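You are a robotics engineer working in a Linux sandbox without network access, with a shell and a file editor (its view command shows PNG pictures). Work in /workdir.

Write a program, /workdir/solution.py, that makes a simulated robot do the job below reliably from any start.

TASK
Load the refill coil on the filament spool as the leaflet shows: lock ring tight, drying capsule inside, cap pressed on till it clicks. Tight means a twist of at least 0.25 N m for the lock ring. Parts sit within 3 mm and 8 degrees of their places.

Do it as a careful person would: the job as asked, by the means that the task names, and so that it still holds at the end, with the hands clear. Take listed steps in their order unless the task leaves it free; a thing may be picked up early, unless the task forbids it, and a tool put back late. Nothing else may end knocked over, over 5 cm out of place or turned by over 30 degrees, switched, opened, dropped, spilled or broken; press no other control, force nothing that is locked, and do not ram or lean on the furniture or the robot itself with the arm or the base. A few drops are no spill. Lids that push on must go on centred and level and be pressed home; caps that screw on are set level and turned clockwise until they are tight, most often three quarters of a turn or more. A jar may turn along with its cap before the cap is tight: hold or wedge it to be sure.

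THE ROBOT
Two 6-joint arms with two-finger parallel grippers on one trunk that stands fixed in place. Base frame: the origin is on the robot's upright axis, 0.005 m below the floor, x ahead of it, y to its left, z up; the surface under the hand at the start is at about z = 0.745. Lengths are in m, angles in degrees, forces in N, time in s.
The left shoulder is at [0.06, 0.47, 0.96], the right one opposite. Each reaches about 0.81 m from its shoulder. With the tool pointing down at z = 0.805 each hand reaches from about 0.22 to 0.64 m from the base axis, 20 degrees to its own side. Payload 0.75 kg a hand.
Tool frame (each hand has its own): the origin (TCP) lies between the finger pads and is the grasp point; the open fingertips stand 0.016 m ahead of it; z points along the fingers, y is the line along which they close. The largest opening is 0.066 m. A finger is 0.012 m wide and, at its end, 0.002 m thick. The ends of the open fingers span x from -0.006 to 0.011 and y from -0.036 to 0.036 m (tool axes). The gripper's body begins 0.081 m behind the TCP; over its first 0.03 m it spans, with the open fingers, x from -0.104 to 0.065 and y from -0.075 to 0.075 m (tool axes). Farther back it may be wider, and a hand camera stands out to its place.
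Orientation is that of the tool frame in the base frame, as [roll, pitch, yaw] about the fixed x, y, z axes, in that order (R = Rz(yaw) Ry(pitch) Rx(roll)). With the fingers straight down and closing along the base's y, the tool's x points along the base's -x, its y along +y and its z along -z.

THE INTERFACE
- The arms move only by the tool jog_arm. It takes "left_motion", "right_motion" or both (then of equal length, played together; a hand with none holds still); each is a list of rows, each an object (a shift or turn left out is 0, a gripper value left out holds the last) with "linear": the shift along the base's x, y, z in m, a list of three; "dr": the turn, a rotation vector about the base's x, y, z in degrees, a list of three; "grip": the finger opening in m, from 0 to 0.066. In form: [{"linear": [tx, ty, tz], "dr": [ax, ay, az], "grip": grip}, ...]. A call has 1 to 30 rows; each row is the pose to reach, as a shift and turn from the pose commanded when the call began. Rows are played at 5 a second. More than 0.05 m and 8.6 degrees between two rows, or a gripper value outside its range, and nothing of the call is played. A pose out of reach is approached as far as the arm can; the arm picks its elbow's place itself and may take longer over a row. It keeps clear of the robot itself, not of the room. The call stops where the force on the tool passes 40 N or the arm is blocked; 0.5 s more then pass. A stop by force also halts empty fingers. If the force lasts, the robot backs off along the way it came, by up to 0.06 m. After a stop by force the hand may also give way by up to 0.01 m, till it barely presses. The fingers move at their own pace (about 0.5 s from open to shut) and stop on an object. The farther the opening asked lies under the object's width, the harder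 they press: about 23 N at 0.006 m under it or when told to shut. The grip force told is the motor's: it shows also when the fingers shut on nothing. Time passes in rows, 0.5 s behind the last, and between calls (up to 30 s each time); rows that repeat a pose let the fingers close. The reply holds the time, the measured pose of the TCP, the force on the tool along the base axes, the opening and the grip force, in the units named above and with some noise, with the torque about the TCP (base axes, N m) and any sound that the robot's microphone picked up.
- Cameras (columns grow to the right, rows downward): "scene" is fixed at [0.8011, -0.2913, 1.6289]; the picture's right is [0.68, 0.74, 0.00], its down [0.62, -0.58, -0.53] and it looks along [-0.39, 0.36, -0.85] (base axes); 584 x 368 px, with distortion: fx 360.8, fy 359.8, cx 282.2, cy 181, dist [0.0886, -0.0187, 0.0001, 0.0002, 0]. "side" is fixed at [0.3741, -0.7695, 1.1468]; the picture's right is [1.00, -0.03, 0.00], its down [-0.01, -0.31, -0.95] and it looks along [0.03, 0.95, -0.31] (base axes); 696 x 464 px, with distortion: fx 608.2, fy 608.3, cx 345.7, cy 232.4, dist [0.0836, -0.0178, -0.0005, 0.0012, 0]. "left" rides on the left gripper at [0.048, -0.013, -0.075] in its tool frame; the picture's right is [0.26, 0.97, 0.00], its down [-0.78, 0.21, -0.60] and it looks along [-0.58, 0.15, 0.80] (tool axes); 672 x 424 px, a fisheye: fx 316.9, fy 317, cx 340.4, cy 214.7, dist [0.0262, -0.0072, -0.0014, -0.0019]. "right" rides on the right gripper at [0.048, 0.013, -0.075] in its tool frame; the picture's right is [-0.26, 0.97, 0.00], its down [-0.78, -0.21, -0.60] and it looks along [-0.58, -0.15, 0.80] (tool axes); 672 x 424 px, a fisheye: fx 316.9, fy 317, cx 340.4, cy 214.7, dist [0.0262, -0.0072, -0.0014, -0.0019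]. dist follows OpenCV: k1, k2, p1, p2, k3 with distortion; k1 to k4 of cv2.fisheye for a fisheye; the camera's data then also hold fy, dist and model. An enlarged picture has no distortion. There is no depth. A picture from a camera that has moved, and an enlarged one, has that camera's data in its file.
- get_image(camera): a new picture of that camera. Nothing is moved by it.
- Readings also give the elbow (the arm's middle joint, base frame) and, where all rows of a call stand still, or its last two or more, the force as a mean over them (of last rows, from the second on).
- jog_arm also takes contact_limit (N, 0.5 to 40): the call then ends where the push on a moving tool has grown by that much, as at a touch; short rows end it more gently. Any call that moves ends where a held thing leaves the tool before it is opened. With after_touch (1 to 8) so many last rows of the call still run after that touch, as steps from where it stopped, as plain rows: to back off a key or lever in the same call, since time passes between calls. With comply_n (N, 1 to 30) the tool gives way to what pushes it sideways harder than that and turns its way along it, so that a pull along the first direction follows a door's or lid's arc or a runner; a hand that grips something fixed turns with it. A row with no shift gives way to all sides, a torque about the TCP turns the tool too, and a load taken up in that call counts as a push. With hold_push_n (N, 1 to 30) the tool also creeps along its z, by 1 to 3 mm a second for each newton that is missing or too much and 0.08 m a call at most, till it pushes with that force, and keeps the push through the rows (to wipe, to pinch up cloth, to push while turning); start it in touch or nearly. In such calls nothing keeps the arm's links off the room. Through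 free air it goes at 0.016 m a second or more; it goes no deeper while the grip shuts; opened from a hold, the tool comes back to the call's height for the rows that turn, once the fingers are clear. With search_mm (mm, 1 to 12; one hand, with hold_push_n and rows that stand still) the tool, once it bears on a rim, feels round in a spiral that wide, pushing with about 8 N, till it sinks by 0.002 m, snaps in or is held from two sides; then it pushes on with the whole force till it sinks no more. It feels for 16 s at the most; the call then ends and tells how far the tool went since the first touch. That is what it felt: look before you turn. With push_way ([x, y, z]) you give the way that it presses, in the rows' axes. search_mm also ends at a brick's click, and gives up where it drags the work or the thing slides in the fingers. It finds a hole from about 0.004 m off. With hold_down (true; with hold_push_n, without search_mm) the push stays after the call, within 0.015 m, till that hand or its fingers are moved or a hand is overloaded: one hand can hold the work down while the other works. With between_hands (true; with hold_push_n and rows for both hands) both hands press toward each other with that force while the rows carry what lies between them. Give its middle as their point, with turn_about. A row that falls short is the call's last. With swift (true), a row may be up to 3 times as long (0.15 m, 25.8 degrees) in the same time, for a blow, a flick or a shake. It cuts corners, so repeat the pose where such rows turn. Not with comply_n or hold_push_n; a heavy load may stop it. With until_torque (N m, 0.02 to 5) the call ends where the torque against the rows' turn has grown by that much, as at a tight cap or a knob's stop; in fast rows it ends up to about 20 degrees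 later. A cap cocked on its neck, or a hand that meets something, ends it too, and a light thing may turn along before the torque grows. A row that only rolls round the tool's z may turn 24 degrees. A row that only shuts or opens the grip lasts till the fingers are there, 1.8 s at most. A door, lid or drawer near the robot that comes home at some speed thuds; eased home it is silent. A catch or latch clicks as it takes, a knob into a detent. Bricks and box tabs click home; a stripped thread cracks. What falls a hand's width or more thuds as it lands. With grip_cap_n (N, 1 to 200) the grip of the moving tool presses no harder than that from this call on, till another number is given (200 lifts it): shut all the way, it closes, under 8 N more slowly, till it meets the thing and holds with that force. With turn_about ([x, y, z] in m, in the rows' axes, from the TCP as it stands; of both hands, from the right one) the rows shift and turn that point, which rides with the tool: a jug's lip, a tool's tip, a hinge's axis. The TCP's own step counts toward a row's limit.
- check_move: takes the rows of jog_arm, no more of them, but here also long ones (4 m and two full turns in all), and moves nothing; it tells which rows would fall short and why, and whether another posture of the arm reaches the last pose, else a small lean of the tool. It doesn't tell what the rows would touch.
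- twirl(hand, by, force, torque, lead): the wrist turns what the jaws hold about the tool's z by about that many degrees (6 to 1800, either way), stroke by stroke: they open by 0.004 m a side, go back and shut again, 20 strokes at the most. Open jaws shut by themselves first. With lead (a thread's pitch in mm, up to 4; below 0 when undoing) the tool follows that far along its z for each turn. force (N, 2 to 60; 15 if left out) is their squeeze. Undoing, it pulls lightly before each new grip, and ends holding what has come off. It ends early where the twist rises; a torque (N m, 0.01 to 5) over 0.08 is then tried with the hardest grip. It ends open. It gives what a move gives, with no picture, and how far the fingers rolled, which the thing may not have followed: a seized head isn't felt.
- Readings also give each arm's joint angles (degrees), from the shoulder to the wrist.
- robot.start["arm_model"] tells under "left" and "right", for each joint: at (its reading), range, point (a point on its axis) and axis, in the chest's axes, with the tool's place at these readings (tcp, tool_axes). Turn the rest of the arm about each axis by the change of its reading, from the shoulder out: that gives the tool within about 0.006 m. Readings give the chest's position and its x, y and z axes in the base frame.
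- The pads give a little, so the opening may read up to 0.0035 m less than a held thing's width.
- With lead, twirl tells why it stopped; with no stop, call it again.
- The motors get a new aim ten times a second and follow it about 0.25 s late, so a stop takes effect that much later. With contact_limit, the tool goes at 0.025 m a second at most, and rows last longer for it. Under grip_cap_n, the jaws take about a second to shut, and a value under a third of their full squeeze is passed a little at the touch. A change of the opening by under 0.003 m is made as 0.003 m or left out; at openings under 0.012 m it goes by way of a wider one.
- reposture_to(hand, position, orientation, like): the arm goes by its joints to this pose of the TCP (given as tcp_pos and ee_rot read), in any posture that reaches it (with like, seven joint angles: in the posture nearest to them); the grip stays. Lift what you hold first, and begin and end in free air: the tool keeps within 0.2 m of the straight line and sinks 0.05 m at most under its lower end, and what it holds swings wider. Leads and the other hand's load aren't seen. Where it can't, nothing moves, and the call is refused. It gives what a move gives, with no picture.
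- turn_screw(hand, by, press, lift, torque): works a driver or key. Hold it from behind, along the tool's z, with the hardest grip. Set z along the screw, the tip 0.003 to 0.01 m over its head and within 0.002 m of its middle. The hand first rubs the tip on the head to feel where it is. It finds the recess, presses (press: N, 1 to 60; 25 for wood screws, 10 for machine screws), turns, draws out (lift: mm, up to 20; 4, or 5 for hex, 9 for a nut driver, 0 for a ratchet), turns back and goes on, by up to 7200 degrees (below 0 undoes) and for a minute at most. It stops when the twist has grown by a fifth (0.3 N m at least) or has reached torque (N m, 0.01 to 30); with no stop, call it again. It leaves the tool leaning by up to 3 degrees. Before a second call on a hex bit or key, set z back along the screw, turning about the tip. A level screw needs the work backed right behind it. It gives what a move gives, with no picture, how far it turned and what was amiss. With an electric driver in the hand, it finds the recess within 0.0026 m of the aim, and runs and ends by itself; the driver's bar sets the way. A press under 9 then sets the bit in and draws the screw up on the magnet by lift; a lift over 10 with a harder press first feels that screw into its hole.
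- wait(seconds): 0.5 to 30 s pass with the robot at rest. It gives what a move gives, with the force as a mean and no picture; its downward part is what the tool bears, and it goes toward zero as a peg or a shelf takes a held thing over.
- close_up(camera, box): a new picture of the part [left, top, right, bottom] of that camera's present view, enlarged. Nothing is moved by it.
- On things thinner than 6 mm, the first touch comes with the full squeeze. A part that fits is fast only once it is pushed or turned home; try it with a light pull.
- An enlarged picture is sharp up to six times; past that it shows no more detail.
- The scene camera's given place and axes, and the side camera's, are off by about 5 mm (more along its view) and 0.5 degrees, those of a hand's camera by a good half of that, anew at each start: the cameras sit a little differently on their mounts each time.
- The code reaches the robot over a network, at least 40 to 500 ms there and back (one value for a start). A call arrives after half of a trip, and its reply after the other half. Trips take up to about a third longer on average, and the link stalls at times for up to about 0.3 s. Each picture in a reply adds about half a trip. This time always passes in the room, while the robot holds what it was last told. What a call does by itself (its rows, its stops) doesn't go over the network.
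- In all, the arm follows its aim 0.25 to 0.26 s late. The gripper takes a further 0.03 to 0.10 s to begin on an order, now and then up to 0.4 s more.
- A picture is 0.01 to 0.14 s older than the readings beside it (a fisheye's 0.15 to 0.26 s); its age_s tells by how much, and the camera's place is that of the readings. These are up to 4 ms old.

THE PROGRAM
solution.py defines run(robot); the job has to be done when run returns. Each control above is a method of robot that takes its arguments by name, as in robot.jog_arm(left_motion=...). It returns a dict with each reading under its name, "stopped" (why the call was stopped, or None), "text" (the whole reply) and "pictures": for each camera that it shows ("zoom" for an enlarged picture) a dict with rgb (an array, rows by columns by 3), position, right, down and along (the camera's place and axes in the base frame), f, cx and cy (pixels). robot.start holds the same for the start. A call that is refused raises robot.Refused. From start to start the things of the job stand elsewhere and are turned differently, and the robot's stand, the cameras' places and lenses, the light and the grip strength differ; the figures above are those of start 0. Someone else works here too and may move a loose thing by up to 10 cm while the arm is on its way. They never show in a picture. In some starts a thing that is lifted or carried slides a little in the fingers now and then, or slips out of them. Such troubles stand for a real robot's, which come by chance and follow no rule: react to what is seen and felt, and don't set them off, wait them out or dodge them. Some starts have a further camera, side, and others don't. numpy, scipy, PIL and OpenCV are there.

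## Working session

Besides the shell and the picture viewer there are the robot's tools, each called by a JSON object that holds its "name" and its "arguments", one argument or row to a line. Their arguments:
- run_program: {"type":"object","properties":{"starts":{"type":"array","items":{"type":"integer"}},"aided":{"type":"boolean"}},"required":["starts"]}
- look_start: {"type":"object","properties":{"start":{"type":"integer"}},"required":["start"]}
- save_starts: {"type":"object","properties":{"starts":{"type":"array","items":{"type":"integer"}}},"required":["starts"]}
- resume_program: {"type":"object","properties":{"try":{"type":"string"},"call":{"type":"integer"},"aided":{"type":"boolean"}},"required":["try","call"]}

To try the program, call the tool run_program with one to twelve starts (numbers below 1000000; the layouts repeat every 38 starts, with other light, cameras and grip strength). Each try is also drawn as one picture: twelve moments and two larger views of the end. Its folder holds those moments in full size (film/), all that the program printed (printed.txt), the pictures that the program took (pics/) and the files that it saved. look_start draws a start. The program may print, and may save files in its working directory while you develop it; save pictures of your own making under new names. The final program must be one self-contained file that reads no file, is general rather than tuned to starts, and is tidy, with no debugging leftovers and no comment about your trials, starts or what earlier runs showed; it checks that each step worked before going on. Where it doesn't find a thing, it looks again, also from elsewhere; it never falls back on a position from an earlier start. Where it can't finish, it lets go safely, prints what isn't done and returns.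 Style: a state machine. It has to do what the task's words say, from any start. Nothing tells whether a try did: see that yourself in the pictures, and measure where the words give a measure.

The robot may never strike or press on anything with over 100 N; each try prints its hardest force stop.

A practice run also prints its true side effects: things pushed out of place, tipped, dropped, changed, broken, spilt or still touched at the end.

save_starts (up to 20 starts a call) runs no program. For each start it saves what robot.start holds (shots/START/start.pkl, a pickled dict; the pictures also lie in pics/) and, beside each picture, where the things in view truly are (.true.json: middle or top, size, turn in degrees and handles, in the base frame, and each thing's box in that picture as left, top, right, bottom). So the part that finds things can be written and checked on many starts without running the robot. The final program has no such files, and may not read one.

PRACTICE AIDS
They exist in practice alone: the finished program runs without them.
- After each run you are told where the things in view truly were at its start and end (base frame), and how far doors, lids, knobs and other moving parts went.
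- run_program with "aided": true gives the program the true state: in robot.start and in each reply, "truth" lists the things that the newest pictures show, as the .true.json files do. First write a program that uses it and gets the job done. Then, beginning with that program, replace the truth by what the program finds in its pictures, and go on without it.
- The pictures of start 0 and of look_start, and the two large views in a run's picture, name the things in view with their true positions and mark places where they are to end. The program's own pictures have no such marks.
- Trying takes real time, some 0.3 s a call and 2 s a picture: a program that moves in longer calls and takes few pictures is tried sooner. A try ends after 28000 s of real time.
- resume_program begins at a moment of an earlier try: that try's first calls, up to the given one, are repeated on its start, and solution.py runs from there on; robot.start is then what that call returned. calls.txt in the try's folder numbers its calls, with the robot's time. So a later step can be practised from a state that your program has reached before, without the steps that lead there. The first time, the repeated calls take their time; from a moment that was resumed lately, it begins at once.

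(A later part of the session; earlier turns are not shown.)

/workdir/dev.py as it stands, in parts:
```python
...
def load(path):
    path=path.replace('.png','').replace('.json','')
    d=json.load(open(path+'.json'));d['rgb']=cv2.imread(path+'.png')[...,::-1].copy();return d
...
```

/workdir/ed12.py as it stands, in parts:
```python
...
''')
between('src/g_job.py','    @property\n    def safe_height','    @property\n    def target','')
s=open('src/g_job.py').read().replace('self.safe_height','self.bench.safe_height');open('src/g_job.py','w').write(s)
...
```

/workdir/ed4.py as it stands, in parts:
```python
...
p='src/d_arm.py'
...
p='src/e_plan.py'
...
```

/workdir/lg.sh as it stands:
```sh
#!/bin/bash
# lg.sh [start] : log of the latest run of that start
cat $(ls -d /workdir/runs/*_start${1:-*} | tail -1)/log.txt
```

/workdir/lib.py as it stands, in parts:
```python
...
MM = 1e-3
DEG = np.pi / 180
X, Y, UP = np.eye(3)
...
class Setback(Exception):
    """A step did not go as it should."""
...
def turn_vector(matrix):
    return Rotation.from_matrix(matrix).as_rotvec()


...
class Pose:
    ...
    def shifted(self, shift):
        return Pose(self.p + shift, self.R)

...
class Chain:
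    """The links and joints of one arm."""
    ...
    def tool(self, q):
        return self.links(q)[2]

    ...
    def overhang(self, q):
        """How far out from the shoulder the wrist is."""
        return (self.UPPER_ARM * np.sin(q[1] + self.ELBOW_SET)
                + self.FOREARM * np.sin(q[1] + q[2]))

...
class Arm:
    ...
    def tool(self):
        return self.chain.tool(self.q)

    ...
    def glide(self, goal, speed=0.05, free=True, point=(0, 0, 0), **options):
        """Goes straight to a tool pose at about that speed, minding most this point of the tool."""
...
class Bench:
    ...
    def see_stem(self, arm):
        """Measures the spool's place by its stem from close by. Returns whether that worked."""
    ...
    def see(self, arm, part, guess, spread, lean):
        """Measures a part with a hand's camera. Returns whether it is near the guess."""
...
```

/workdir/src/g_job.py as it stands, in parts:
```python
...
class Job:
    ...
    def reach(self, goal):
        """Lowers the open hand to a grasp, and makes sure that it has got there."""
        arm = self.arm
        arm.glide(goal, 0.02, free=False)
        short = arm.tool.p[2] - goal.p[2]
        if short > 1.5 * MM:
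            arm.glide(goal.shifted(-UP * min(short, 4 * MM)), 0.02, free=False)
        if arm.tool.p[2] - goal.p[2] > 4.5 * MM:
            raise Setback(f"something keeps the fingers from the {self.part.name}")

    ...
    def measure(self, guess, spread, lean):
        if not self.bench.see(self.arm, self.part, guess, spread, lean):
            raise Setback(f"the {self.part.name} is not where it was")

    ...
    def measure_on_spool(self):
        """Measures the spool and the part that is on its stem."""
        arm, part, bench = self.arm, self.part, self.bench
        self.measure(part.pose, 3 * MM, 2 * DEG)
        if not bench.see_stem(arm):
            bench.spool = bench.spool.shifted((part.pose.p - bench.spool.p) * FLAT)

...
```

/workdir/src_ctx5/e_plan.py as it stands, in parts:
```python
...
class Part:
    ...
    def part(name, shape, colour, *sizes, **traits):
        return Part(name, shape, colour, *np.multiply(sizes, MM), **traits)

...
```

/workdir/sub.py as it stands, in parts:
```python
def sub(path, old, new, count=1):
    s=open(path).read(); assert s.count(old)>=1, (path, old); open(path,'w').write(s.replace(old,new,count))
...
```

```bash
cd /workdir && cat src/d_arm.py
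```

```text
# ---------------------------------------------------------------------------------------------
# Arms
# ---------------------------------------------------------------------------------------------

WIDE_OPEN = 66 * MM


class Chain:
    """The links and joints of one arm."""
    UPPER_ARM, FOREARM, HAND = 0.30585, 0.3, 0.1997
    ELBOW_SET = 11.227 * DEG
    LOWEST = np.array([-150, -90, 28, -150, 11, -155]) * DEG
    HIGHEST = np.array([150, 64, 168, 150, 118, 155]) * DEG

    def __init__(self, shoulder):
        self.shoulder = np.array(shoulder, float)

    def links(self, q):
        """The joints' axes, a point on each axis, and the tool's pose."""
        waist = spin(UP, q[0])
        forearm = waist @ spin(Y, q[1] + q[2])
        rolled = forearm @ spin(UP, q[3])
        R = rolled @ spin(Y, q[4]) @ spin(UP, q[5])
        elbow = self.shoulder + self.UPPER_ARM * waist @ spin(Y, q[1] + self.ELBOW_SET)[:, 2]
        wrist = elbow + self.FOREARM * forearm[:, 2]
        axes = np.array([UP, waist[:, 1], waist[:, 1], forearm[:, 2], rolled[:, 1], R[:, 2]])
        points = np.array([self.shoulder, self.shoulder, elbow, wrist, wrist, wrist])
        return axes, points, Pose(wrist + self.HAND * R[:, 2], R)

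    def tool(self, q):
        return self.links(q)[2]

    def slopes(self, q, point):
        """How a point that rides with the tool shifts and turns as each joint turns."""
        axes, points, _ = self.links(q)
        return np.hstack([np.cross(axes, point - points), axes]).T

    def overhang(self, q):
        """How far out from the shoulder the wrist is."""
        return (self.UPPER_ARM * np.sin(q[1] + self.ELBOW_SET)
                + self.FOREARM * np.sin(q[1] + q[2]))

    def joints(self, tool):
        """The joint angles for a tool pose, or for a batch of them."""
        wrist = tool.at(-self.HAND) - self.shoulder
        upper, fore = self.UPPER_ARM, self.FOREARM
        bend = np.arccos(np.clip((norm(wrist) ** 2 - upper ** 2 - fore ** 2) / (2 * upper * fore),
                                 -1, 1))
        waist = np.arctan2(wrist[..., 1], wrist[..., 0])
        shoulder = (np.arctan2(norm(wrist[..., :2]), wrist[..., 2])
                    - np.arctan2(fore * np.sin(bend), upper + fore * np.cos(bend)))
        W = spin(Y, -shoulder - bend) @ spin(UP, -waist) @ tool.R
        return np.stack([waist, shoulder - self.ELBOW_SET, bend + self.ELBOW_SET,
                         np.arctan2(W[..., 1, 2], W[..., 0, 2]),
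                         np.arccos(np.clip(W[..., 2, 2], -1, 1)),
                         np.arctan2(W[..., 2, 1], -W[..., 2, 0])], axis=-1)

    def room(self, q):
        """How far the joint nearest to the end of its working range is from that end."""
        return np.minimum(q - self.LOWEST, self.HIGHEST - q).min(-1)


def eased(rows):
    """Shares of a way for so many rows, with a gentle start and a gentler end."""
    time = np.arange(1, rows + 1) / rows
    return 1 - (1 - time ** 1.7) ** 2


class Arm:
    """One arm with its gripper and camera.

    Joint angles and tool poses are the true ones: the readings plus the offsets that were
    measured with the camera. Each joint trails its aim by a lag that depends on the way it last
    moved; the aims allow for it, and each free move measures it anew.
    """
    STIFFNESS = np.array([150, 290, 270, 100, 170, 10])     # N m for each radian
    LEAST_MOVE = np.array([0.02, 0.02, 0.05, 1, 0.8, 1]) * DEG
    LEARNING = np.array([0.15, 0.4, 0.3, 0.05, 0.08, 0.05])
    LIFTS = 1.96                                            # N m of load on the shoulder
    LEEWAY = np.array([0.15 * MM, 0.15 * MM, 0.8 * MM, 0.7 * DEG, 0.7 * DEG, 2 * DEG])

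    def __init__(self, robot, side):
        self.robot, self.side = robot, side
        mirror = 1 if side == "right" else -1
        self.signs = np.array([mirror, 1, 1, mirror, 1, mirror])
        self.chain = Chain((0.06, -0.47 * mirror, 0.96))
        self.rest = Pose(self.chain.shoulder + (0.32, 0.04 * mirror, 0.07),
                         spin(UP, mirror * 65 * DEG) @ spin(Y, 140 * DEG))
        self.offsets = np.zeros(6)
        self.mount = Pose()
        self.extra_lag = np.zeros((3, 6))
        self.load, self.load_point = 0, np.zeros(3)     # upward force on a point of the tool
        self.clicks = 0
        self.note(robot.start)
        self.aim = self.read.copy()
        self.aim_known = False
        self.grip = WIDE_OPEN
        self.camera = View(robot.start["pictures"][side])
        self.camera.pose = self.tool.inverse() @ self.camera.pose

    def note(self, reply):
        """Takes the readings from a reply."""
        def reading(name):
            return np.array(reply[f"{self.side}_{name}"], float)

        angles = np.delete(reading("joint angles"), 2) * self.signs * DEG
        place = self.chain.tool(angles).p
        slopes = self.chain.slopes(angles, place)[:3]
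        self.read = angles + slopes.T @ np.linalg.solve(slopes @ slopes.T + 0.003 * np.eye(3),
                                                        reading("tcp_pos") - place)
        self.opening = float(reading("grip_width"))
        self.force = reading("mean force" if f"{self.side}_mean force" in reply else "force")
        self.torque = reading("ft_torque")
        self.clicks += any(line.startswith("heard") and ("snap" in line or "click" in line)
                           for line in reply["text"].splitlines())

    @property
    def q(self):
        return self.read + self.offsets

    @property
    def tool(self):
        return self.chain.tool(self.q)

    def lag(self, q, ways):
        """By how much each joint stands off its aim after moving these ways."""
        overhang = max(self.chain.overhang(q), 0.15)
        sag = np.array([0, 3 * overhang - 0.24, 0.47, 0, 0.08, 0.02])
        play = np.array([0.1, 1.6 * overhang, 0.28, 0.12, 0.1, 0.06])
        torques = self.load * self.chain.slopes(q, self.chain.tool(q).apply(self.load_point))[2]
        return ((sag - ways * play) * DEG + torques / self.STIFFNESS
                + self.extra_lag[ways, np.arange(6)])

    def paced(self, aims):
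        """The aims, with more of them put in where a step is too long for one row."""
        steps = [self.aim]
        for aim in aims:
            start, end = self.chain.tool(steps[-1]), self.chain.tool(aim)
            rows = 1 + int(max(norm(end.p - start.p) / 0.04,
                               norm(turn_vector(end.R @ start.R.T)) / (7 * DEG)))
            steps.extend(np.linspace(steps[-1], aim, rows + 1)[1:])
        return steps[1:]

    def send(self, aims, **options):
        """Plays the aims as rows."""
        aims = self.paced(aims)
        for first in range(0, len(aims), 30):
            start = self.chain.tool(self.aim)
            poses = [self.chain.tool(aim) for aim in aims[first:first + 30]]
            rows = [{"linear": (pose.p - start.p).tolist(),
                     "dr": (turn_vector(pose.R @ start.R.T) / DEG).tolist(),
                     "grip": float(self.grip)} for pose in poses]
            reply = self.robot.jog_arm(**{f"{self.side}_motion": rows}, **options)
            self.note(reply)
            self.aim = aims[first + len(rows) - 1]
            dev_reply(self, reply)  # DEV
            if reply["stopped"] or "out of reach" in reply["text"]:
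                self.aim, self.aim_known = self.read.copy(), False
                raise Setback(f"the {self.side} arm stopped: {reply['stopped'] or 'out of reach'}")

    def follow(self, path, free=True, **options):
        """Moves through these joint angles, one row each; free tells that nothing is touched."""
        aims, start, last, ways = [], self.q, self.q, np.zeros(6, int)
        for q in path:
            moved = np.abs(q - last) > self.LEAST_MOVE
            ways = np.where(moved, np.sign(q - last), ways).astype(int)
            last = np.where(moved, q, last)
            aims.append(q - self.offsets - self.lag(q, ways))
        self.send(aims + 2 * aims[-1:], **options)
        if free:
            surprise = np.clip(self.q - path[-1], -0.5 * DEG, 0.5 * DEG)
            telling = np.abs(path[-1] - start) > 0.5 * DEG
            self.extra_lag[ways, np.arange(6)] += self.LEARNING * surprise * telling
            self.extra_lag[0] = self.extra_lag[1:].mean(0)

    def renew_aim(self):
        """Sets the motors' aim outright, so that it is known again. Needs free air."""
        self.aim = self.read - self.lag(self.q, 0)
        pose = self.chain.tool(self.aim)
        angles = Rotation.from_matrix(pose.R).as_euler("xyz", degrees=True)
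        self.note(self.robot.reposture_to(hand=self.side, position=pose.p.tolist(),
                                          orientation=angles.tolist()))
        self.aim_known = True

    def travel(self, goal):
        """Goes through free air to a tool pose, by the joints, never lower than either end."""
        if not self.aim_known:
            self.renew_aim()
        start = self.q
        way = self.chain.joints(goal) - start
        poses = [self.chain.tool(start + share * way) for share in np.linspace(0, 1, 11)]
        pace = max(max(norm(b.p - a.p) / 0.022, norm(turn_vector(b.R @ a.R.T)) / (4 * DEG))
                   for a, b in zip(poses, poses[1:]))
        rows = 3 + int(max(10 * pace, np.abs(way).max() / (5 * DEG)))
        path = start + np.outer(eased(rows), way)
        for q in path:
            place = self.chain.tool(q).p
            dip = max(0, min(poses[0].p[2], goal.p[2]) - place[2])
            q[1] -= dip / norm((place - self.chain.shoulder)[:2])
        self.follow(path)

    def sparing(self, path, point):
        """The same move of a point on the tool, made with as few of the big joints as will do."""
        slopes = self.chain.slopes(path[-1], point) / self.LEEWAY[:, None]
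        for still in ([0, 1, 2], [0, 2], [1, 2], [0], [2]):
            moving = np.setdiff1d(np.arange(6), still)
            change = np.zeros_like(path)
            change[:, still] = self.q[still] - path[:, still]
            change[:, moving] = -change @ slopes.T @ np.linalg.pinv(slopes[:, moving]).T
            if norm(change @ slopes.T).max() < 1:
                return path + change
        return path

    def glide(self, goal, speed=0.05, free=True, point=(0, 0, 0), **options):
        """Goes straight to a tool pose at about that speed, minding most this point of the tool."""
        start = self.tool
        turning = max(norm(turn_vector(goal.R @ start.R.T)),
                      np.abs(self.chain.joints(goal) - self.q).max())
        rows = 3 + int(max(5 * norm(goal.p - start.p) / speed, turning / (3.5 * DEG)))
        path = self.chain.joints(start.toward(goal, eased(rows)))
        self.follow(self.sparing(path, goal.apply(point)), free, **options)

    def rise_to(self, height):
        """Goes straight up, as far toward that height as the arm reaches."""
        steps = self.tool.shifted(np.outer(np.arange(0, height - self.tool.p[2], MM), UP))
        if len(steps.p) > 3:
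            steps.R = np.tile(steps.R, (len(steps.p), 1, 1))
            reached = np.cumprod(self.chain.room(self.chain.joints(steps)) > -8 * DEG).sum()
            self.glide(steps[max(reached - 1, 0)], 0.08, free=False)

    def burden(self, weight, place):
        """A weight at a place as a share of what the shoulder can lift. It can lower more."""
        return weight * norm((place - self.chain.shoulder) * FLAT) / self.LIFTS

    def way_in(self, weight, place):
        """The shift that brings a weight from a place to where the shoulder can lift it."""
        burden = self.burden(weight, place)
        return (self.chain.shoulder - place) * FLAT * (1 - 0.96 / burden if burden > 1 else 0)

    def tuck(self):
        """Brings a load up and in by the elbow and the wrist, to where the shoulder can lift it."""
        raised = self.q
        raised[2] = max(raised[2] - 22 * DEG, 26 * DEG)
        tucked = raised.copy()
        tucked[3:] = 0, np.pi - raised[1] - raised[2], raised[3] + raised[5]
        for goal in (raised, tucked):
            self.follow(self.q + np.outer(eased(18), goal - self.q), free=False)

    def park(self):
        if norm(self.tool.p - self.rest.p) > 0.02:
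            self.grip = WIDE_OPEN
            self.travel(self.rest)

    def set_grip(self, opening, **options):
        self.grip = float(np.clip(opening, 0, WIDE_OPEN))
        self.send([self.aim] * 4, **options)

    def look(self, at=None):
        """A view from the hand's camera: the whole one, or a close one of these points."""
        box = None if at is None else self.camera.box_round((self.tool @ self.mount).local(at))
        view = take_picture(self.robot, self.side, box)
        view.pose = self.tool @ self.mount @ self.chain.tool(self.read).inverse() @ view.pose
        self.hide_fingers(view)
        return view

    def hide_fingers(self, view):
        for piece in Fingers(self.opening).pieces(margin=1):
            view.cover(self.tool.apply(piece))
```

```bash
cd /workdir && python3 - <<'E'
import pickle,glob,numpy as np
np.set_printoptions(precision=2,suppress=True,linewidth=200)
L=pickle.load(open(sorted(glob.glob('runs/*_start125'))[-1]+'/log.pkl','rb'))
for side,aim,read,off,r,c in L:
    if 283<=c<=296 or 305<=c<=317: print(c,side,np.degrees(aim),np.degrees(read-aim),r[side+'_tcp_pos'],r[side+'_force'],r[side+'_grip_width'])
E
```

```text
283 right [ 45.6   56.98  46.68 -28.22  51.47  53.77] [-0.48  0.47 -0.27  1.02 -0.44 -1.27] [0.5796, -0.0489, 0.8352] [-2.8, -3.9, 4.2] 0.0526
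284 right [ 46.78  60.83  39.01 -30.65  59.    61.31] [-0.47  0.97 -1.32  1.05  0.39 -1.01] [0.5801, -0.0485, 0.8356] [0.4, -1.0, 4.0] 0.0526
285 right [ 46.5   59.58  37.89 -29.64  59.17  60.36] [-0.28  2.23 -0.32  0.44  0.19 -0.56] [0.5803, -0.0482, 0.8358] [1.2, 3.0, 1.1] 0.0526
286 right [ 46.5   59.58  37.89 -29.64  59.17  60.36] [-0.27  2.27 -0.5   0.84  0.35 -0.76] [0.5795, -0.0475, 0.8357] [-1.9, -1.6, -1.5] 0.0655
289 right [ 32.01  60.09  37.96  27.94  59.33 -54.4 ] [-0.11  1.75 -1.68 -0.63  1.48  0.6 ] [0.5815, -0.0511, 0.8396] [-4.6, -2.6, 0.5] 0.0655
292 right [ 32.11  61.25  36.55  27.24  60.31 -53.76] [-0.23  2.43 -3.09 -0.74  2.15  0.96] [0.5829, -0.0518, 0.8336] [-7.7, -4.5, 0.2] 0.0655
293 right [ 32.07  59.64  37.72  27.95  59.25 -54.42] [-0.18  3.59 -2.14 -0.95  1.71  0.82] [0.5811, -0.0523, 0.8274] [9.9, 5.8, -1.7] 0.0655
294 right [ 32.07  59.64  37.72  27.95  59.25 -54.42] [-0.17  3.32 -1.55 -0.84  1.24  0.72] [0.581, -0.0523, 0.8274] [9.8, 5.5, -0.1] 0.0526
295 right [ 32.11  61.65  36.99  26.64  60.43 -53.89] [-0.19  1.4  -1.22 -0.03  0.81  0.39] [0.5803, -0.0536, 0.8274] [1.8, 0.4, 2.8] 0.0526
296 right [ 33.33  56.27  46.68  24.76  51.59 -46.97] [-0.39  2.22 -1.69  0.14  1.21  0.07] [0.5795, -0.0536, 0.8276] [6.5, 4.0, 4.4] 0.0526
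305 right [ 46.72  60.84  40.11 -30.5   57.81  61.59] [-0.5   0.42 -0.39  0.8   0.03 -0.79] [0.5789, -0.0496, 0.8305] [-6.0, -6.2, 5.6] 0.0526
306 right [ 46.42  59.05  39.99 -29.72  57.61  60.85] [-0.3   2.34 -0.59  0.53  0.39 -0.65] [0.579, -0.0495, 0.8302] [1.0, 1.9, 0.9] 0.0526
307 right [ 46.42  59.05  39.99 -29.72  57.61  60.85] [-0.27  2.37 -0.81  0.93  0.55 -0.75] [0.5783, -0.0485, 0.8306] [-2.3, -2.2, -0.7] 0.0659
310 right [ 31.88  59.86  38.9   28.59  58.86 -55.02] [-0.11  1.96 -2.05 -0.59  1.57  0.62] [0.5811, -0.0514, 0.8374] [-8.0, -4.3, 0.6] 0.0659
313 right [ 31.97  60.96  37.13  27.48  60.42 -54.6 ] [-0.2   2.11 -2.56 -0.48  1.76  0.7 ] [0.5816, -0.0526, 0.8345] [-7.2, -4.5, 0.1] 0.0659
314 right [ 31.98  59.36  38.3   27.79  59.32 -55.09] [-0.2   3.67 -3.95 -1.3   2.72  1.29] [0.5834, -0.0532, 0.8359] [5.9, 3.8, -0.1] 0.0659
315 right [ 31.98  60.79  34.62  26.47  61.8  -53.76] [-0.22  2.52 -3.32 -0.58  2.29  0.86] [0.5865, -0.0518, 0.8493] [-7.5, -4.8, 0.5] 0.0659
316 right [ 31.98  60.79  34.62  26.47  61.8  -53.76] [-0.22  2.52 -3.32 -0.58  2.29  0.86] [0.5865, -0.0518, 0.8493] [-6.5, -4.7, -0.3] 0.0659
317 right [ 31.97  61.34  26.44  24.54  68.73 -50.03] [-0.17  4.27 -6.75 -0.54  3.84  1.23] [0.5892, -0.0507, 0.8857] [-5.0, -3.6, -0.7] 0.0659
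```

```bash
cd /workdir && python3 - <<'E'
import pickle,glob,numpy as np
np.set_printoptions(precision=2,suppress=True,linewidth=200)
for s in (125,122,123,118):
    L=pickle.load(open(sorted(glob.glob(f'runs/*_start{s}'))[-1]+'/log.pkl','rb'))
    A=np.degrees(np.array([np.r_[aim,read-aim] for side,aim,read,off,r,c in L]))
    print(s)
    for lo,hi in ((20,30),(30,35),(35,38),(38,41),(41,45),(45,50),(50,60),(60,80),(80,170)):
        m=(A[:,2]>=lo)&(A[:,2]<hi)
        if m.sum(): print('  ',lo,hi,m.sum(),'wrist res mean %.2f sd %.2f'%(A[m,10].mean(),A[m,10].std()),'elbow %.2f sd %.2f'%(A[m,8].mean(),A[m,8].std()))
E
```

```text
125
   20 30 1 wrist res mean 3.84 sd 0.00 elbow -6.75 sd 0.00
   30 35 2 wrist res mean 2.29 sd 0.00 elbow -3.32 sd 0.00
   35 38 16 wrist res mean 1.15 sd 0.59 elbow -1.53 sd 0.82
   38 41 24 wrist res mean 0.88 sd 0.70 elbow -1.44 sd 0.96
   41 45 67 wrist res mean 0.90 sd 0.63 elbow -1.40 sd 0.75
   45 50 53 wrist res mean 0.88 sd 0.72 elbow -0.80 sd 1.04
   50 60 129 wrist res mean 0.86 sd 0.62 elbow -0.98 sd 0.79
   60 80 86 wrist res mean 0.59 sd 0.70 elbow -0.95 sd 0.70
   80 170 41 wrist res mean 0.05 sd 0.35 elbow -0.14 sd 0.44
122
   38 41 12 wrist res mean 0.13 sd 0.17 elbow 0.36 sd 0.36
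   41 45 114 wrist res mean 0.09 sd 0.35 elbow 0.31 sd 0.44
   45 50 57 wrist res mean 0.19 sd 0.40 elbow 0.36 sd 0.51
   50 60 167 wrist res mean 0.08 sd 0.38 elbow 0.02 sd 0.55
   60 80 22 wrist res mean 0.19 sd 0.39 elbow 0.10 sd 0.71
   80 170 29 wrist res mean -0.02 sd 0.21 elbow 0.10 sd 0.30
123
   35 38 35 wrist res mean 0.05 sd 0.33 elbow 0.46 sd 0.44
   38 41 74 wrist res mean 0.04 sd 0.29 elbow 0.29 sd 0.35
   41 45 28 wrist res mean 0.13 sd 0.40 elbow 0.38 sd 0.44
   45 50 77 wrist res mean 0.15 sd 0.38 elbow 0.30 sd 0.50
   50 60 131 wrist res mean 0.01 sd 0.39 elbow -0.03 sd 0.45
   60 80 8 wrist res mean -0.09 sd 0.25 elbow 0.74 sd 0.27
   80 170 39 wrist res mean 0.03 sd 0.27 elbow 0.14 sd 0.36
118
   41 45 7 wrist res mean -0.12 sd 0.28 elbow 1.00 sd 0.34
   45 50 84 wrist res mean 0.15 sd 0.40 elbow 0.47 sd 0.52
   50 60 169 wrist res mean 0.23 sd 0.35 elbow 0.22 sd 0.50
   60 80 59 wrist res mean 0.16 sd 0.32 elbow 0.20 sd 0.44
   80 170 51 wrist res mean 0.05 sd 0.35 elbow 0.34 sd 0.42
```

```bash
cd /workdir && python3 - <<'E'
import pickle,glob,numpy as np
np.set_printoptions(precision=2,suppress=True,linewidth=200)
L=pickle.load(open(sorted(glob.glob(f'runs/*_start125'))[-1]+'/log.pkl','rb'))
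for sd in ('left','right'):
    R=[(c,np.degrees(aim),np.degrees(read-aim)) for side,aim,read,off,r,c in L if side==sd]
    n=12 if sd=='left' else 14
    for i in range(0,len(R),n): print(sd,R[i][0],np.mean([x[2] for x in R[i:i+n]],0), 'elbow aim %.0f'%np.mean([x[1][2] for x in R[i:i+n]]))
E
./lg.sh 125 | grep -E "##" | awk '{printf "%s %s; ",$1,$3}' | cut -c1-900
```

```text
left 2 [-0.08  0.85  0.4   0.24  0.07 -0.12] elbow aim 77
left 84 [0.04 1.18 0.32 0.03 0.12 0.18] elbow aim 77
left 121 [-0.03  0.91  0.88 -0.06  0.4  -0.63] elbow aim 60
left 139 [-0.07  1.26  0.48  0.3   0.25 -0.42] elbow aim 67
right 5 [-0.1   1.09 -0.04  0.41  0.28 -0.56] elbow aim 79
right 162 [-0.24  1.58 -0.68  0.49  1.   -0.57] elbow aim 59
right 179 [-0.31  1.48 -0.43  0.64  0.59 -0.74] elbow aim 68
right 203 [-0.29  1.35 -0.76  0.42  0.77 -0.47] elbow aim 57
right 221 [-0.31  2.03 -1.39  0.21  0.83 -0.32] elbow aim 45
right 239 [-0.33  1.63 -1.31  0.31  0.83 -0.29] elbow aim 45
right 257 [-0.31  1.44 -1.19  0.36  0.78 -0.32] elbow aim 46
right 275 [-0.37  1.68 -1.34  0.68  0.73 -0.65] elbow aim 48
right 293 [-0.4   1.65 -1.1   0.46  0.75 -0.49] elbow aim 48
right 307 [-0.17  2.12 -1.95  0.03  1.45 -0.04] elbow aim 58
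right 343 [-0.37  1.12 -0.98  0.8   0.57 -1.04] elbow aim 55
right 362 [-0.39  1.38 -1.43  0.42  0.58 -0.78] elbow aim 55
right 376 [-0.31  2.31 -1.86  0.1   1.11 -0.11] elbow aim 52
right 394 [-0.36  1.81 -1.47  0.11  0.78 -0.27] elbow aim 49
right 412 [-0.5   1.34 -1.13  0.63  0.41 -0.84] elbow aim 56
right 430 [-0.48  1.34 -1.47  0.46  0.81 -0.54] elbow aim 58
right 444 [-0.35  1.76 -1.48  0.02  0.84  0.04] elbow aim 54
right 462 [-0.37  1.17 -1.18  0.24  0.42 -0.3 ] elbow aim 49
right 480 [-0.53  1.14 -1.13  0.7   0.34 -0.83] elbow aim 58
right 496 [-0.43  1.37 -1.52  0.18  0.8  -0.3 ] elbow aim 59
right 512 [-0.33  1.54 -1.39 -0.25  0.82 -0.01] elbow aim 51
right 530 [-0.29  1.89 -0.85  0.35  1.22 -0.49] elbow aim 60
right 557 [-0.37  1.59 -1.05  0.45  1.21 -0.61] elbow aim 52
right 572 [-0.17  2.   -0.98  0.18  1.04 -0.42] elbow aim 66
right 607 [-0.27  1.52 -0.82 -0.28  0.76 -0.06] elbow aim 84
right 634 [-0.23  2.26 -1.6   0.28  1.56 -0.38] elbow aim 46
right 649 [-0.22  2.11 -1.52  0.13  1.03 -0.38] elbow aim 59
0 survey; 9 calibrate; 59 next_part; 59 locate; 75 plan; 75 sight; 81 approach; 83 grip; 89 draw_in; 89 lift; 90 SETBACK; 90 recover; 93 locate; 112 plan; 112 sight; 118 approach; 120 grip; 126 draw_in; 126 lift; 129 carry; 132 insert; 141 release; 144 inspect; 146 next_part; 146 plan; 148 sight; 154 approach; 156 grip; 162 draw_in; 162 lift; 164 carry; 167 insert; 184 release; 187 inspect; 189 next_part; 189 plan; 189 sight; 194 approach; 196 grip; 202 draw_in; 202 lift; 204 carry; 207 insert; 216 screw; 223 regrip; 232 screw; 243 regrip; 252 screw; 263 regrip; 273 screw; 284 regrip; 294 screw; 305 regrip; 314 SETBACK; 314 recover; 317 locate; 330 plan; 330 sight; 336 approach; 338 grip; 345 insert; 347 screw; 353 regrip; 362 screw; 375 regrip; 385 screw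; 398 regrip; 408 screw; 421 regrip; 431 screw; 444 regrip; 453 screw; 467 regrip; 477 screw; 491 regrip; 500 screw; 514 regrip; 523 sc
```

```bash
cd /workdir && cat > t_aim.py <<'E'
import pickle,glob,sys,numpy as np
from lib import *
def lagm(ch,q):
    oh=max(ch.overhang(q),0.15); return np.array([0,3*oh-0.24,0.47,0,0.08,0.02])*DEG
for s in sys.argv[1:]:
    L=pickle.load(open(sorted(glob.glob(f'runs/*_start{s}'))[-1]+'/log.pkl','rb'))
    for sd in ('left','right'):
        ch=Chain((0.06,0.47 if sd=='left' else -0.47,0.96))
        R=[]
        for side,aim,read,off,r,c in L:
            if side==sd:
                a,b=ch.tool(read-lagm(ch,read)),ch.tool(aim)
                R.append(np.r_[c,(a.p-b.p)/MM,turn_vector(a.R@b.R.T)/DEG])
        R=np.array(R)
        if len(sys.argv)>2: print(s,sd,len(R),np.median(R[:,1:],0)); continue
        for i in list(range(0,min(len(R),8)))+[]: print(sd,R[i])
        for i in range(8,len(R),25): print(sd,R[i,0],np.median(R[i:i+25,1:],0))
E
python3 t_aim.py 125; python3 t_aim.py 114 115 116 117 118 119 120 121 122 123 124 125 93 94 98 87
```

```text
left [ 2.    0.31  0.52 -1.39  0.47  0.56 -0.34]
left [ 3.    1.12  0.   -0.71  0.41  0.2  -0.13]
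left [10.    0.83  2.01  6.69 -0.52 -0.31 -0.08]
left [14.   -0.87 -1.54  8.27 -0.05 -0.46 -0.05]
left [18.    1.93  0.77  7.62 -0.79 -0.3   0.1 ]
left [22.   -0.   -2.03  8.91 -0.48 -0.77  0.09]
left [26.    0.01 -2.38 12.46 -0.69 -0.61 -0.14]
left [30.    3.41  1.95 -0.47  0.39 -0.22  0.18]
left 31.0 [ 1.06  0.53  4.26  0.02 -0.05  0.08]
left 136.0 [-0.64  0.69  0.67  0.01  0.61  0.24]
right [ 5.    1.03 -0.62 -1.4  -0.64  0.15  0.51]
right [32.   -0.07 -1.44  5.52  0.29 -0.47 -0.12]
right [36.   -0.57 -1.07  7.69  0.49 -0.03  0.04]
right [40.    0.02  0.93 10.47  0.09 -0.98  0.08]
right [44.    1.45 -0.5  10.99  0.38 -0.59  0.22]
right [48.    0.61 -1.47 -9.31 -0.84  0.61  0.21]
right [52.    2.52 -1.04 -0.78 -0.73 -0.14 -0.18]
right [53.    2.99 -1.42 -0.98 -0.51  0.01  0.04]
right 149.0 [ 2.89  0.12  6.72  0.25 -0.1   0.04]
right 185.0 [ 3.79  0.38  6.79  0.44 -0.12 -0.03]
right 223.0 [ 5.55  0.48  4.97  0.39 -0.42  0.01]
right 256.0 [ 5.98  1.59  9.91  0.7  -0.63  0.12]
right 285.0 [ 4.71 -0.09  8.98  0.18 -0.51  0.08]
right 318.0 [ 4.54  0.43  8.47  0.2  -0.43  0.15]
right 366.0 [ 7.21  1.31  5.53  0.49 -0.56  0.24]
right 395.0 [ 7.36  0.25  5.27  0.33 -0.41  0.08]
right 426.0 [ 7.12 -0.06  8.76  0.28 -0.58  0.02]
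right 457.0 [ 7.53  0.46  8.8   0.43 -0.59  0.08]
right 486.0 [ 7.87  2.34 21.64  1.82 -1.21  0.11]
right 515.0 [ 3.44  0.03  8.38  0.1  -0.11  0.17]
right 557.0 [ 3.55 -0.82  8.25  0.09 -0.02  0.11]
right 602.0 [ 3.2   0.2   4.96  0.05 -0.05  0.18]
right 642.0 [ 3.99 -0.33  0.9  -0.22  0.13  0.11]
114 left 322 [ 1.78 -2.36  7.43 -0.57 -0.66  0.02]
114 right 38 [ 0.98  0.35  8.4   0.29 -0.31  0.16]
115 left 355 [ 1.72 -2.16  8.47 -0.53 -0.72  0.09]
115 right 31 [ 0.49  0.7   7.19  0.15 -0.26  0.14]
116 left 31 [ 0.28  0.51  5.27  0.15 -0.16 -0.14]
116 right 319 [ 2.17  1.34  8.56  0.55 -0.66  0.18]
117 left 342 [ 2.11 -1.81  9.04 -0.54 -0.6   0.06]
117 right 38 [ 0.28  0.52  8.71  0.19 -0.24  0.06]
118 left 299 [ 1.82 -1.8   6.67 -0.59 -0.57 -0.02]
118 right 71 [ 0.72  0.47  7.43  0.27 -0.31  0.03]
119 left 363 [ 1.76 -1.34  5.88 -0.45 -0.45  0.07]
119 right 10 [ 1.06 -0.94  3.27 -0.17  0.18 -0.07]
120 left 339 [ 1.25 -2.58  8.34 -0.68 -0.64 -0.03]
120 right 44 [ 1.81 -0.21  3.87  0.42 -0.09  0.04]
121 left 64 [ 0.48  0.36  5.8   0.03 -0.24 -0.13]
121 right 301 [ 1.85  1.35  8.44  0.64 -0.58  0.14]
122 left 65 [ 0.39  0.43  6.7   0.18 -0.18 -0.1 ]
122 right 336 [ 3.07  1.29 10.2   0.68 -0.78  0.03]
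123 left 320 [ 2.   -2.61  8.76 -0.64 -0.76 -0.02]
123 right 72 [ 0.89  0.13  7.97  0.13 -0.25  0.04]
124 left 377 [ 2.33 -2.48  8.14 -0.67 -0.71  0.1 ]
124 right 37 [ 0.77  0.35  6.76  0.34 -0.33 -0.04]
125 left 43 [ 0.38  0.53  3.96 -0.02 -0.02  0.08]
125 right 376 [ 4.86  0.26  6.86  0.32 -0.34  0.09]
93 left 30 [ 0.5   0.37  4.07 -0.02 -0.14 -0.24]
93 right 348 [ 2.41  1.06  7.73  0.43 -0.65  0.08]
94 left 29 [-0.6   0.56  2.85 -0.04  0.02  0.03]
94 right 346 [ 2.46  1.19  7.03  0.39 -0.56  0.12]
98 left 18 [ 0.14  0.29  0.49  0.05  0.01 -0.02]
98 right 365 [ 2.16  1.97  5.63  0.59 -0.61  0.08]
87 left 32 [-0.06  1.1   4.11  0.54 -0.16 -0.17]
87 right 337 [ 2.43  1.07  9.35  0.57 -0.67  0.04]
```

```bash
cd /workdir && python3 - <<'E'
from sub import *
sub('src/g_job.py','''        arm = self.arm
        arm.glide(goal, 0.02, free=False)
        short = arm.tool.p[2] - goal.p[2]
        if short > 1.5 * MM:
            arm.glide(goal.shifted(-UP * min(short, 4 * MM)), 0.02, free=False)
        if arm.tool.p[2] - goal.p[2] > 4.5 * MM:
''','''        arm, beyond = self.arm, 0
        for near_enough in (1.5 * MM, 3 * MM, 4.5 * MM):
            arm.glide(goal.shifted(-UP * beyond), 0.02, free=False)
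            short = arm.tool.p[2] - goal.p[2]
            if short < near_enough:
                return
            beyond += min(short, 4 * MM)
''')
sub('src/g_job.py','''            raise Setback(f"something keeps the fingers from the {self.part.name}")''','''        raise Setback(f"something keeps the fingers from the {self.part.name}")''')
sub('src/g_job.py','''        self.measure(part.pose, 3 * MM, 2 * DEG)
        if not bench.see_stem(arm):''','''        if not bench.see(arm, part, part.pose, 3 * MM, 2 * DEG):
            self.measure(self.target, 3 * MM, 2 * DEG)
        if not bench.see_stem(arm):''')
E
./build.sh dev; sed -n 1,75p src/e_plan.py
```

```text
# ---------------------------------------------------------------------------------------------
# The parts, and how to take hold of them
# ---------------------------------------------------------------------------------------------

PINCH = np.array([4.5, 0, 11]) * MM     # the point of the tool that a part is gripped at
FINGERTIP = np.array([7, 0, 17]) * MM
WALL_LEAN = 18 * DEG                    # keeps the finger in the coil's core off the stem
WALL_LEAN_HELD = 12 * DEG               # what is left of it once the jaws have squared the wall
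SPINS = np.arange(0, 360, 10) * DEG


@dataclass(eq=False)
class Part:
    """A part that goes on the spool. Heights on the spool are those of the part's foot."""
    name: str
    shape: Turned
    colour: int
    patch: float            # height at which its colour shows
    width: float            # between the fingers
    grip_height: float
    entry: float            # height on the spool at which it meets its close fit
    slides_to: float        # it goes at least this far down without force
    seat: float
    weight: float = 0
    grip_offset: float = 0  # from its axis, if it is gripped by its wall
    reversible: bool = False
    has_holder: bool = False
    fastening: str = None
    pose: Pose = None
    certainty: float = 0    # of the last search for it
    handled: bool = False
    doubted: tuple = ()     # places of finds that no close look has borne out

    def grasp(self, tilt, side, height, wall_lean):
        """The tool's pose in the part's frame, its fingers leaning by tilt from the axis."""
        R = spin(X, -side * wall_lean) @ spin(Y, np.pi - tilt)
        return Pose(side * self.grip_offset * Y + height * UP - R @ PINCH, R)

    def grasp_choices(self):
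        """The tilts, sides and heights at which it may be gripped as it lies."""
        tilts = np.arange(-150, 166, 5) if self.small else np.arange(15, 66, 5)
        heights = np.arange(self.grip_height, 5 * MM, -25 * MM)
        return grid(tilts * DEG, (1, -1) if self.grip_offset else (0,),
                    heights if self.small and self.pose.axis[2] < 0.8 else heights[:1])

    @property
    def place(self):
        """Where on the table the middle of its colour is."""
        return self.pose.at(self.shape.middle_of(self.colour)) * FLAT

    @property
    def opening(self):
        return min(self.width + (10 if self.grip_offset else 22) * MM, WIDE_OPEN)

    @property
    def size(self):
        """How far it reaches from its middle, standing or lying."""
        return max(self.shape.radius, self.shape.height / 2)

    @property
    def small(self):
        return 2 * self.shape.radius < WIDE_OPEN

    def fills(self, opening):
        """Whether shut fingers that read this opening have the part between them."""
        return -5 * MM < opening - self.width < 6 * MM


def parts_in_order():
    def part(name, shape, colour, *sizes, **traits):
        return Part(name, shape, colour, *np.multiply(sizes, MM), **traits)

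    return [
```

{"name": "run_program", "arguments": {
  "starts": [126,127,128,129,130,131,132,133,134,135,136,137],
  "aided": true
}}

```text
start 126: the program ran to its end; ended at 1006 s after 532 calls; force stops 0; side effects: none; picture: runs/030_start126/film.png
truly, at the start (base frame, m): refill coil middle [0.429, 0.374, 0.77], turned 42.0 degrees; spool flange middle [0.473, -0.114, 0.762], turned -138.0 degrees; drying capsule middle [0.397, 0.214, 0.784], turned 128.0 degrees; lock ring middle [0.357, 0.094, 0.757], turned -88.0 degrees; stem cap middle [0.333, 0.152, 0.763], turned -176.0 degrees; work board middle [0.451, 0.107, 0.753], turned -88.0 degrees; spool half middle [0.496, 0.108, 0.792], turned -88.0 degrees
truly, at the end (base frame, m): refill coil middle [0.493, 0.109, 0.774], turned 18.0 degrees; spool flange middle [0.493, 0.109, 0.799], turned 166.0 degrees; drying capsule middle [0.494, 0.108, 0.814], turned 119.0 degrees; lock ring middle [0.493, 0.109, 0.818], turned -95.0 degrees; stem cap middle [0.493, 0.109, 0.84], turned -155.0 degrees; spool half middle [0.493, 0.109, 0.792], turned -90.0 degrees; work board middle [0.451, 0.106, 0.753], turned -89.0 degrees
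The lock ring took a twist of 0.46 N m.
The spool is loaded.

start 127: the program ran to its end; ended at 973 s after 548 calls; force stops 0; side effects: none; picture: runs/030_start127/film.png
truly, at the start (base frame, m): refill coil middle [0.561, 0.261, 0.771], turned -125.0 degrees; spool flange middle [0.521, -0.19, 0.763], turned -96.0 degrees; drying capsule middle [0.458, 0.131, 0.785], turned -159.0 degrees; lock ring middle [0.399, -0.028, 0.758], turned -102.0 degrees; stem cap middle [0.357, -0.13, 0.764], turned -167.0 degrees; work board middle [0.495, 0.008, 0.754], turned -96.0 degrees; spool half middle [0.54, 0.004, 0.793], turned -96.0 degrees
truly, at the end (base frame, m): refill coil middle [0.529, 0.011, 0.775], turned -136.0 degrees; spool flange middle [0.529, 0.011, 0.8], turned -66.0 degrees; drying capsule middle [0.529, 0.011, 0.815], turned -178.0 degrees; lock ring middle [0.529, 0.011, 0.819], turned -128.0 degrees; stem cap middle [0.529, 0.011, 0.842], turned -149.0 degrees
The lock ring took a twist of 0.47 N m.
The spool is loaded.

start 128: the program ran to its end; ended at 839 s after 546 calls; force stops 0; side effects: none; picture: runs/030_start128/film.png
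truly, at the start (base frame, m): refill coil middle [0.555, 0.247, 0.764], turned 103.0 degrees; spool flange middle [0.436, -0.271, 0.755], turned 104.0 degrees; drying capsule middle [0.423, 0.044, 0.777], turned -80.0 degrees; lock ring middle [0.406, -0.09, 0.75], turned -165.0 degrees; stem cap middle [0.344, 0.058, 0.757], turned 179.0 degrees; work board middle [0.499, -0.032, 0.746], turned -85.0 degrees; spool half middle [0.544, -0.028, 0.786], turned -85.0 degrees
truly, at the end (base frame, m): refill coil middle [0.544, -0.03, 0.768], turned 109.0 degrees; spool flange middle [0.544, -0.029, 0.792], turned 82.0 degrees; drying capsule middle [0.545, -0.029, 0.807], turned -90.0 degrees; lock ring middle [0.544, -0.029, 0.811], turned 145.0 degrees; stem cap middle [0.544, -0.029, 0.834], turned 170.0 degrees
The lock ring took a twist of 0.46 N m.
The spool is loaded.

start 129: the program ran to its end; ended at 986 s after 534 calls; force stops 0; side effects: none; picture: runs/030_start129/film.png
truly, at the start (base frame, m): refill coil middle [0.502, 0.277, 0.775], turned -10.0 degrees; spool flange middle [0.422, -0.146, 0.767], turned 90.0 degrees; drying capsule middle [0.346, 0.149, 0.789], turned 89.0 degrees; lock ring middle [0.35, 0.091, 0.762], turned -100.0 degrees; stem cap middle [0.269, 0.134, 0.768], turned 149.0 degrees; work board middle [0.432, 0.084, 0.758], turned -89.0 degrees; spool half middle [0.477, 0.085, 0.797], turned -89.0 degrees; spool leaflet middle [0.734, -0.024, 0.879], turned -94.0 degrees
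truly, at the end (base frame, m): refill coil middle [0.474, 0.084, 0.779], turned -21.0 degrees; spool flange middle [0.474, 0.084, 0.804], turned 161.0 degrees; drying capsule middle [0.475, 0.084, 0.819], turned 97.0 degrees; lock ring middle [0.474, 0.084, 0.823], turned 172.0 degrees; stem cap middle [0.474, 0.084, 0.845], turned -170.0 degrees; spool half middle [0.474, 0.084, 0.797], turned -91.0 degrees; work board middle [0.432, 0.084, 0.758], turned -89.0 degrees
The lock ring took a twist of 0.50 N m.
The spool is loaded.

start 130: the program ran to its end; ended at 1187 s after 647 calls; force stops 0; side effects: none; picture: runs/030_start130/film.png
truly, at the start (base frame, m): refill coil middle [0.527, 0.152, 0.767], turned 165.0 degrees; spool flange middle [0.514, -0.308, 0.759], turned -169.0 degrees; drying capsule middle [0.426, -0.086, 0.781], turned -68.0 degrees; lock ring middle [0.404, -0.142, 0.754], turned 6.0 degrees; stem cap middle [0.305, -0.217, 0.757], turned 11.0 degrees; work board middle [0.491, -0.1, 0.75], turned -92.0 degrees; spool half middle [0.536, -0.102, 0.789], turned -92.0 degrees
truly, at the end (base frame, m): refill coil middle [0.529, -0.163, 0.771], turned 116.0 degrees; spool flange middle [0.53, -0.163, 0.796], turned -164.0 degrees; drying capsule middle [0.53, -0.162, 0.811], turned -76.0 degrees; lock ring middle [0.529, -0.162, 0.815], turned 2.0 degrees; stem cap middle [0.529, -0.162, 0.838], turned -179.0 degrees; spool half middle [0.529, -0.162, 0.789], turned -104.0 degrees; work board middle [0.492, -0.1, 0.75], turned -92.0 degrees
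carry: the refill coil cannot be set down as it is held
carry: the refill coil cannot be set down as it is held
set_down: the left arm stopped: stopped in row 8 (left hand): the held thing left the tool; the commanded pose is now the measured one
The lock ring took a twist of 0.47 N m.
The spool is loaded.

start 131: the program ran to its end; ended at 1128 s after 616 calls; force stops 0; side effects: none; picture: runs/030_start131/film.png
truly, at the start (base frame, m): refill coil middle [0.552, 0.086, 0.769], turned 117.0 degrees; spool flange middle [0.588, -0.355, 0.76], turned -59.0 degrees; drying capsule middle [0.456, -0.088, 0.782], turned 53.0 degrees; lock ring middle [0.429, -0.182, 0.755], turned -155.0 degrees; stem cap middle [0.339, -0.21, 0.759], turned -2.0 degrees; spool half middle [0.572, -0.152, 0.79], turned -96.0 degrees; work board middle [0.527, -0.147, 0.751], turned -96.0 degrees
truly, at the end (base frame, m): refill coil middle [0.566, -0.153, 0.773], turned 86.0 degrees; spool flange middle [0.566, -0.153, 0.797], turned -79.0 degrees; drying capsule middle [0.566, -0.153, 0.812], turned 35.0 degrees; lock ring middle [0.566, -0.154, 0.816], turned -171.0 degrees; stem cap middle [0.566, -0.154, 0.839], turned -101.0 degrees; spool half middle [0.566, -0.154, 0.79], turned -99.0 degrees; work board middle [0.528, -0.146, 0.751], turned -96.0 degrees
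lift: the right arm stopped: stopped in row 11 (right hand): the held thing left the tool; the commanded pose is now the measured one
The lock ring took a twist of 0.54 N m.
The spool is loaded.

start 132: the program ran to its end; ended at 893 s after 586 calls; force stops 0; side effects: none; picture: runs/030_start132/film.png
truly, at the start (base frame, m): refill coil middle [0.548, 0.069, 0.768], turned -22.0 degrees; spool flange middle [0.525, -0.351, 0.759], turned -121.0 degrees; drying capsule middle [0.401, -0.058, 0.781], turned -7.0 degrees; lock ring middle [0.369, -0.128, 0.754], turned -94.0 degrees; stem cap middle [0.322, -0.211, 0.761], turned -22.0 degrees; work board middle [0.464, -0.125, 0.75], turned -94.0 degrees; spool half middle [0.509, -0.128, 0.789], turned -94.0 degrees
truly, at the end (base frame, m): refill coil middle [0.505, -0.13, 0.772], turned -52.0 degrees; spool flange middle [0.505, -0.13, 0.796], turned -98.0 degrees; drying capsule middle [0.506, -0.13, 0.811], turned -15.0 degrees; lock ring middle [0.505, -0.131, 0.815], turned -108.0 degrees; stem cap middle [0.505, -0.131, 0.838], turned -3.0 degrees; spool half middle [0.505, -0.131, 0.789], turned -95.0 degrees; work board middle [0.465, -0.124, 0.75], turned -94.0 degrees
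The lock ring took a twist of 0.54 N m.
The spool is loaded.

start 133: the program ran to its end; ended at 971 s after 531 calls; force stops 0; side effects: none; picture: runs/030_start133/film.png
truly, at the start (base frame, m): refill coil middle [0.53, 0.328, 0.765], turned 157.0 degrees; spool flange middle [0.5, -0.097, 0.756], turned -89.0 degrees; drying capsule middle [0.371, 0.183, 0.778], turned 116.0 degrees; lock ring middle [0.355, 0.108, 0.751], turned 31.0 degrees; stem cap middle [0.318, 0.0, 0.758], turned 48.0 degrees; work board middle [0.451, 0.097, 0.747], turned -89.0 degrees; spool half middle [0.496, 0.098, 0.786], turned -89.0 degrees; spool leaflet middle [0.762, 0.009, 0.869], turned -87.0 degrees
truly, at the end (base frame, m): refill coil middle [0.494, 0.099, 0.769], turned 145.0 degrees; spool flange middle [0.494, 0.1, 0.793], turned -129.0 degrees; drying capsule middle [0.494, 0.099, 0.808], turned 124.0 degrees; lock ring middle [0.493, 0.1, 0.812], turned 47.0 degrees; stem cap middle [0.493, 0.1, 0.835], turned 67.0 degrees; spool half middle [0.493, 0.1, 0.786], turned -90.0 degrees; work board middle [0.451, 0.097, 0.747], turned -89.0 degrees
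The lock ring took a twist of 0.56 N m.
The spool is loaded.

start 134: the program ran to its end; ended at 1119 s after 597 calls; force stops 0; side effects: none; picture: runs/030_start134/film.png
truly, at the start (base frame, m): refill coil middle [0.549, 0.203, 0.76], turned 45.0 degrees; spool flange middle [0.35, -0.241, 0.751], turned -105.0 degrees; drying capsule middle [0.409, 0.08, 0.773], turned -55.0 degrees; lock ring middle [0.372, -0.07, 0.746], turned -124.0 degrees; stem cap middle [0.382, 0.171, 0.753], turned 65.0 degrees; work board middle [0.465, -0.03, 0.742], turned -96.0 degrees; spool half middle [0.509, -0.035, 0.782], turned -96.0 degrees
truly, at the end (base frame, m): refill coil middle [0.507, -0.037, 0.764], turned 5.0 degrees; spool flange middle [0.507, -0.037, 0.788], turned -126.0 degrees; drying capsule middle [0.507, -0.037, 0.803], turned -75.0 degrees; lock ring middle [0.507, -0.038, 0.807], turned -138.0 degrees; stem cap middle [0.507, -0.038, 0.83], turned 20.0 degrees
grip: the spool flange is not where it was
The lock ring took a twist of 0.60 N m.
The spool is loaded.

start 135: the program ran to its end; ended at 950 s after 561 calls; force stops 0; side effects: none; picture: runs/030_start135/film.png
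truly, at the start (base frame, m): refill coil middle [0.436, 0.321, 0.77], turned -99.0 degrees; spool flange middle [0.482, -0.151, 0.761], turned -87.0 degrees; drying capsule middle [0.325, 0.077, 0.783], turned 96.0 degrees; lock ring middle [0.334, -0.012, 0.756], turned -23.0 degrees; stem cap middle [0.312, 0.19, 0.763], turned 68.0 degrees; work board middle [0.425, 0.041, 0.752], turned -87.0 degrees; spool half middle [0.47, 0.043, 0.791], turned -87.0 degrees
truly, at the end (base frame, m): refill coil middle [0.468, 0.046, 0.774], turned -126.0 degrees; spool flange middle [0.468, 0.046, 0.798], turned -57.0 degrees; drying capsule middle [0.469, 0.047, 0.813], turned 88.0 degrees; lock ring middle [0.468, 0.046, 0.817], turned -31.0 degrees; stem cap middle [0.468, 0.046, 0.84], turned 95.0 degrees
The lock ring took a twist of 0.48 N m.
The spool is loaded.

start 136: the program ran to its end; ended at 914 s after 532 calls; force stops 0; side effects: none; picture: runs/030_start136/film.png
truly, at the start (base frame, m): refill coil middle [0.468, 0.117, 0.762], turned 79.0 degrees; spool flange middle [0.44, -0.311, 0.753], turned -95.0 degrees; drying capsule middle [0.36, -0.061, 0.775], turned -88.0 degrees; lock ring middle [0.317, -0.163, 0.748], turned 120.0 degrees; stem cap middle [0.322, -0.302, 0.755], turned -108.0 degrees; spool half middle [0.456, -0.117, 0.784], turned -95.0 degrees; work board middle [0.411, -0.113, 0.744], turned -95.0 degrees; spool leaflet middle [0.755, -0.149, 0.866], turned -95.0 degrees
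truly, at the end (base frame, m): refill coil middle [0.455, -0.122, 0.766], turned 95.0 degrees; spool flange middle [0.455, -0.122, 0.79], turned -93.0 degrees; drying capsule middle [0.455, -0.122, 0.805], turned -88.0 degrees; lock ring middle [0.455, -0.122, 0.809], turned 121.0 degrees; stem cap middle [0.455, -0.122, 0.832], turned -156.0 degrees; spool half middle [0.455, -0.122, 0.784], turned -98.0 degrees; work board middle [0.411, -0.113, 0.744], turned -95.0 degrees
The lock ring took a twist of 0.46 N m.
The spool is loaded.

start 137: the program ran to its end; ended at 966 s after 568 calls; force stops 0; side effects: none; picture: runs/030_start137/film.png
truly, at the start (base frame, m): refill coil middle [0.49, 0.237, 0.778], turned -176.0 degrees; spool flange middle [0.505, -0.222, 0.77], turned -87.0 degrees; drying capsule middle [0.369, 0.045, 0.792], turned 81.0 degrees; lock ring middle [0.367, -0.025, 0.765], turned 111.0 degrees; stem cap middle [0.277, -0.125, 0.77], turned 113.0 degrees; work board middle [0.448, -0.03, 0.761], turned -87.0 degrees; spool half middle [0.493, -0.027, 0.8], turned -87.0 degrees
truly, at the end (base frame, m): refill coil middle [0.488, -0.032, 0.782], turned 178.0 degrees; spool flange middle [0.488, -0.032, 0.807], turned -83.0 degrees; drying capsule middle [0.488, -0.032, 0.822], turned 68.0 degrees; lock ring middle [0.488, -0.032, 0.826], turned 109.0 degrees; stem cap middle [0.488, -0.032, 0.848], turned -166.0 degrees
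The lock ring took a twist of 0.48 N m.
The spool is loaded.
```

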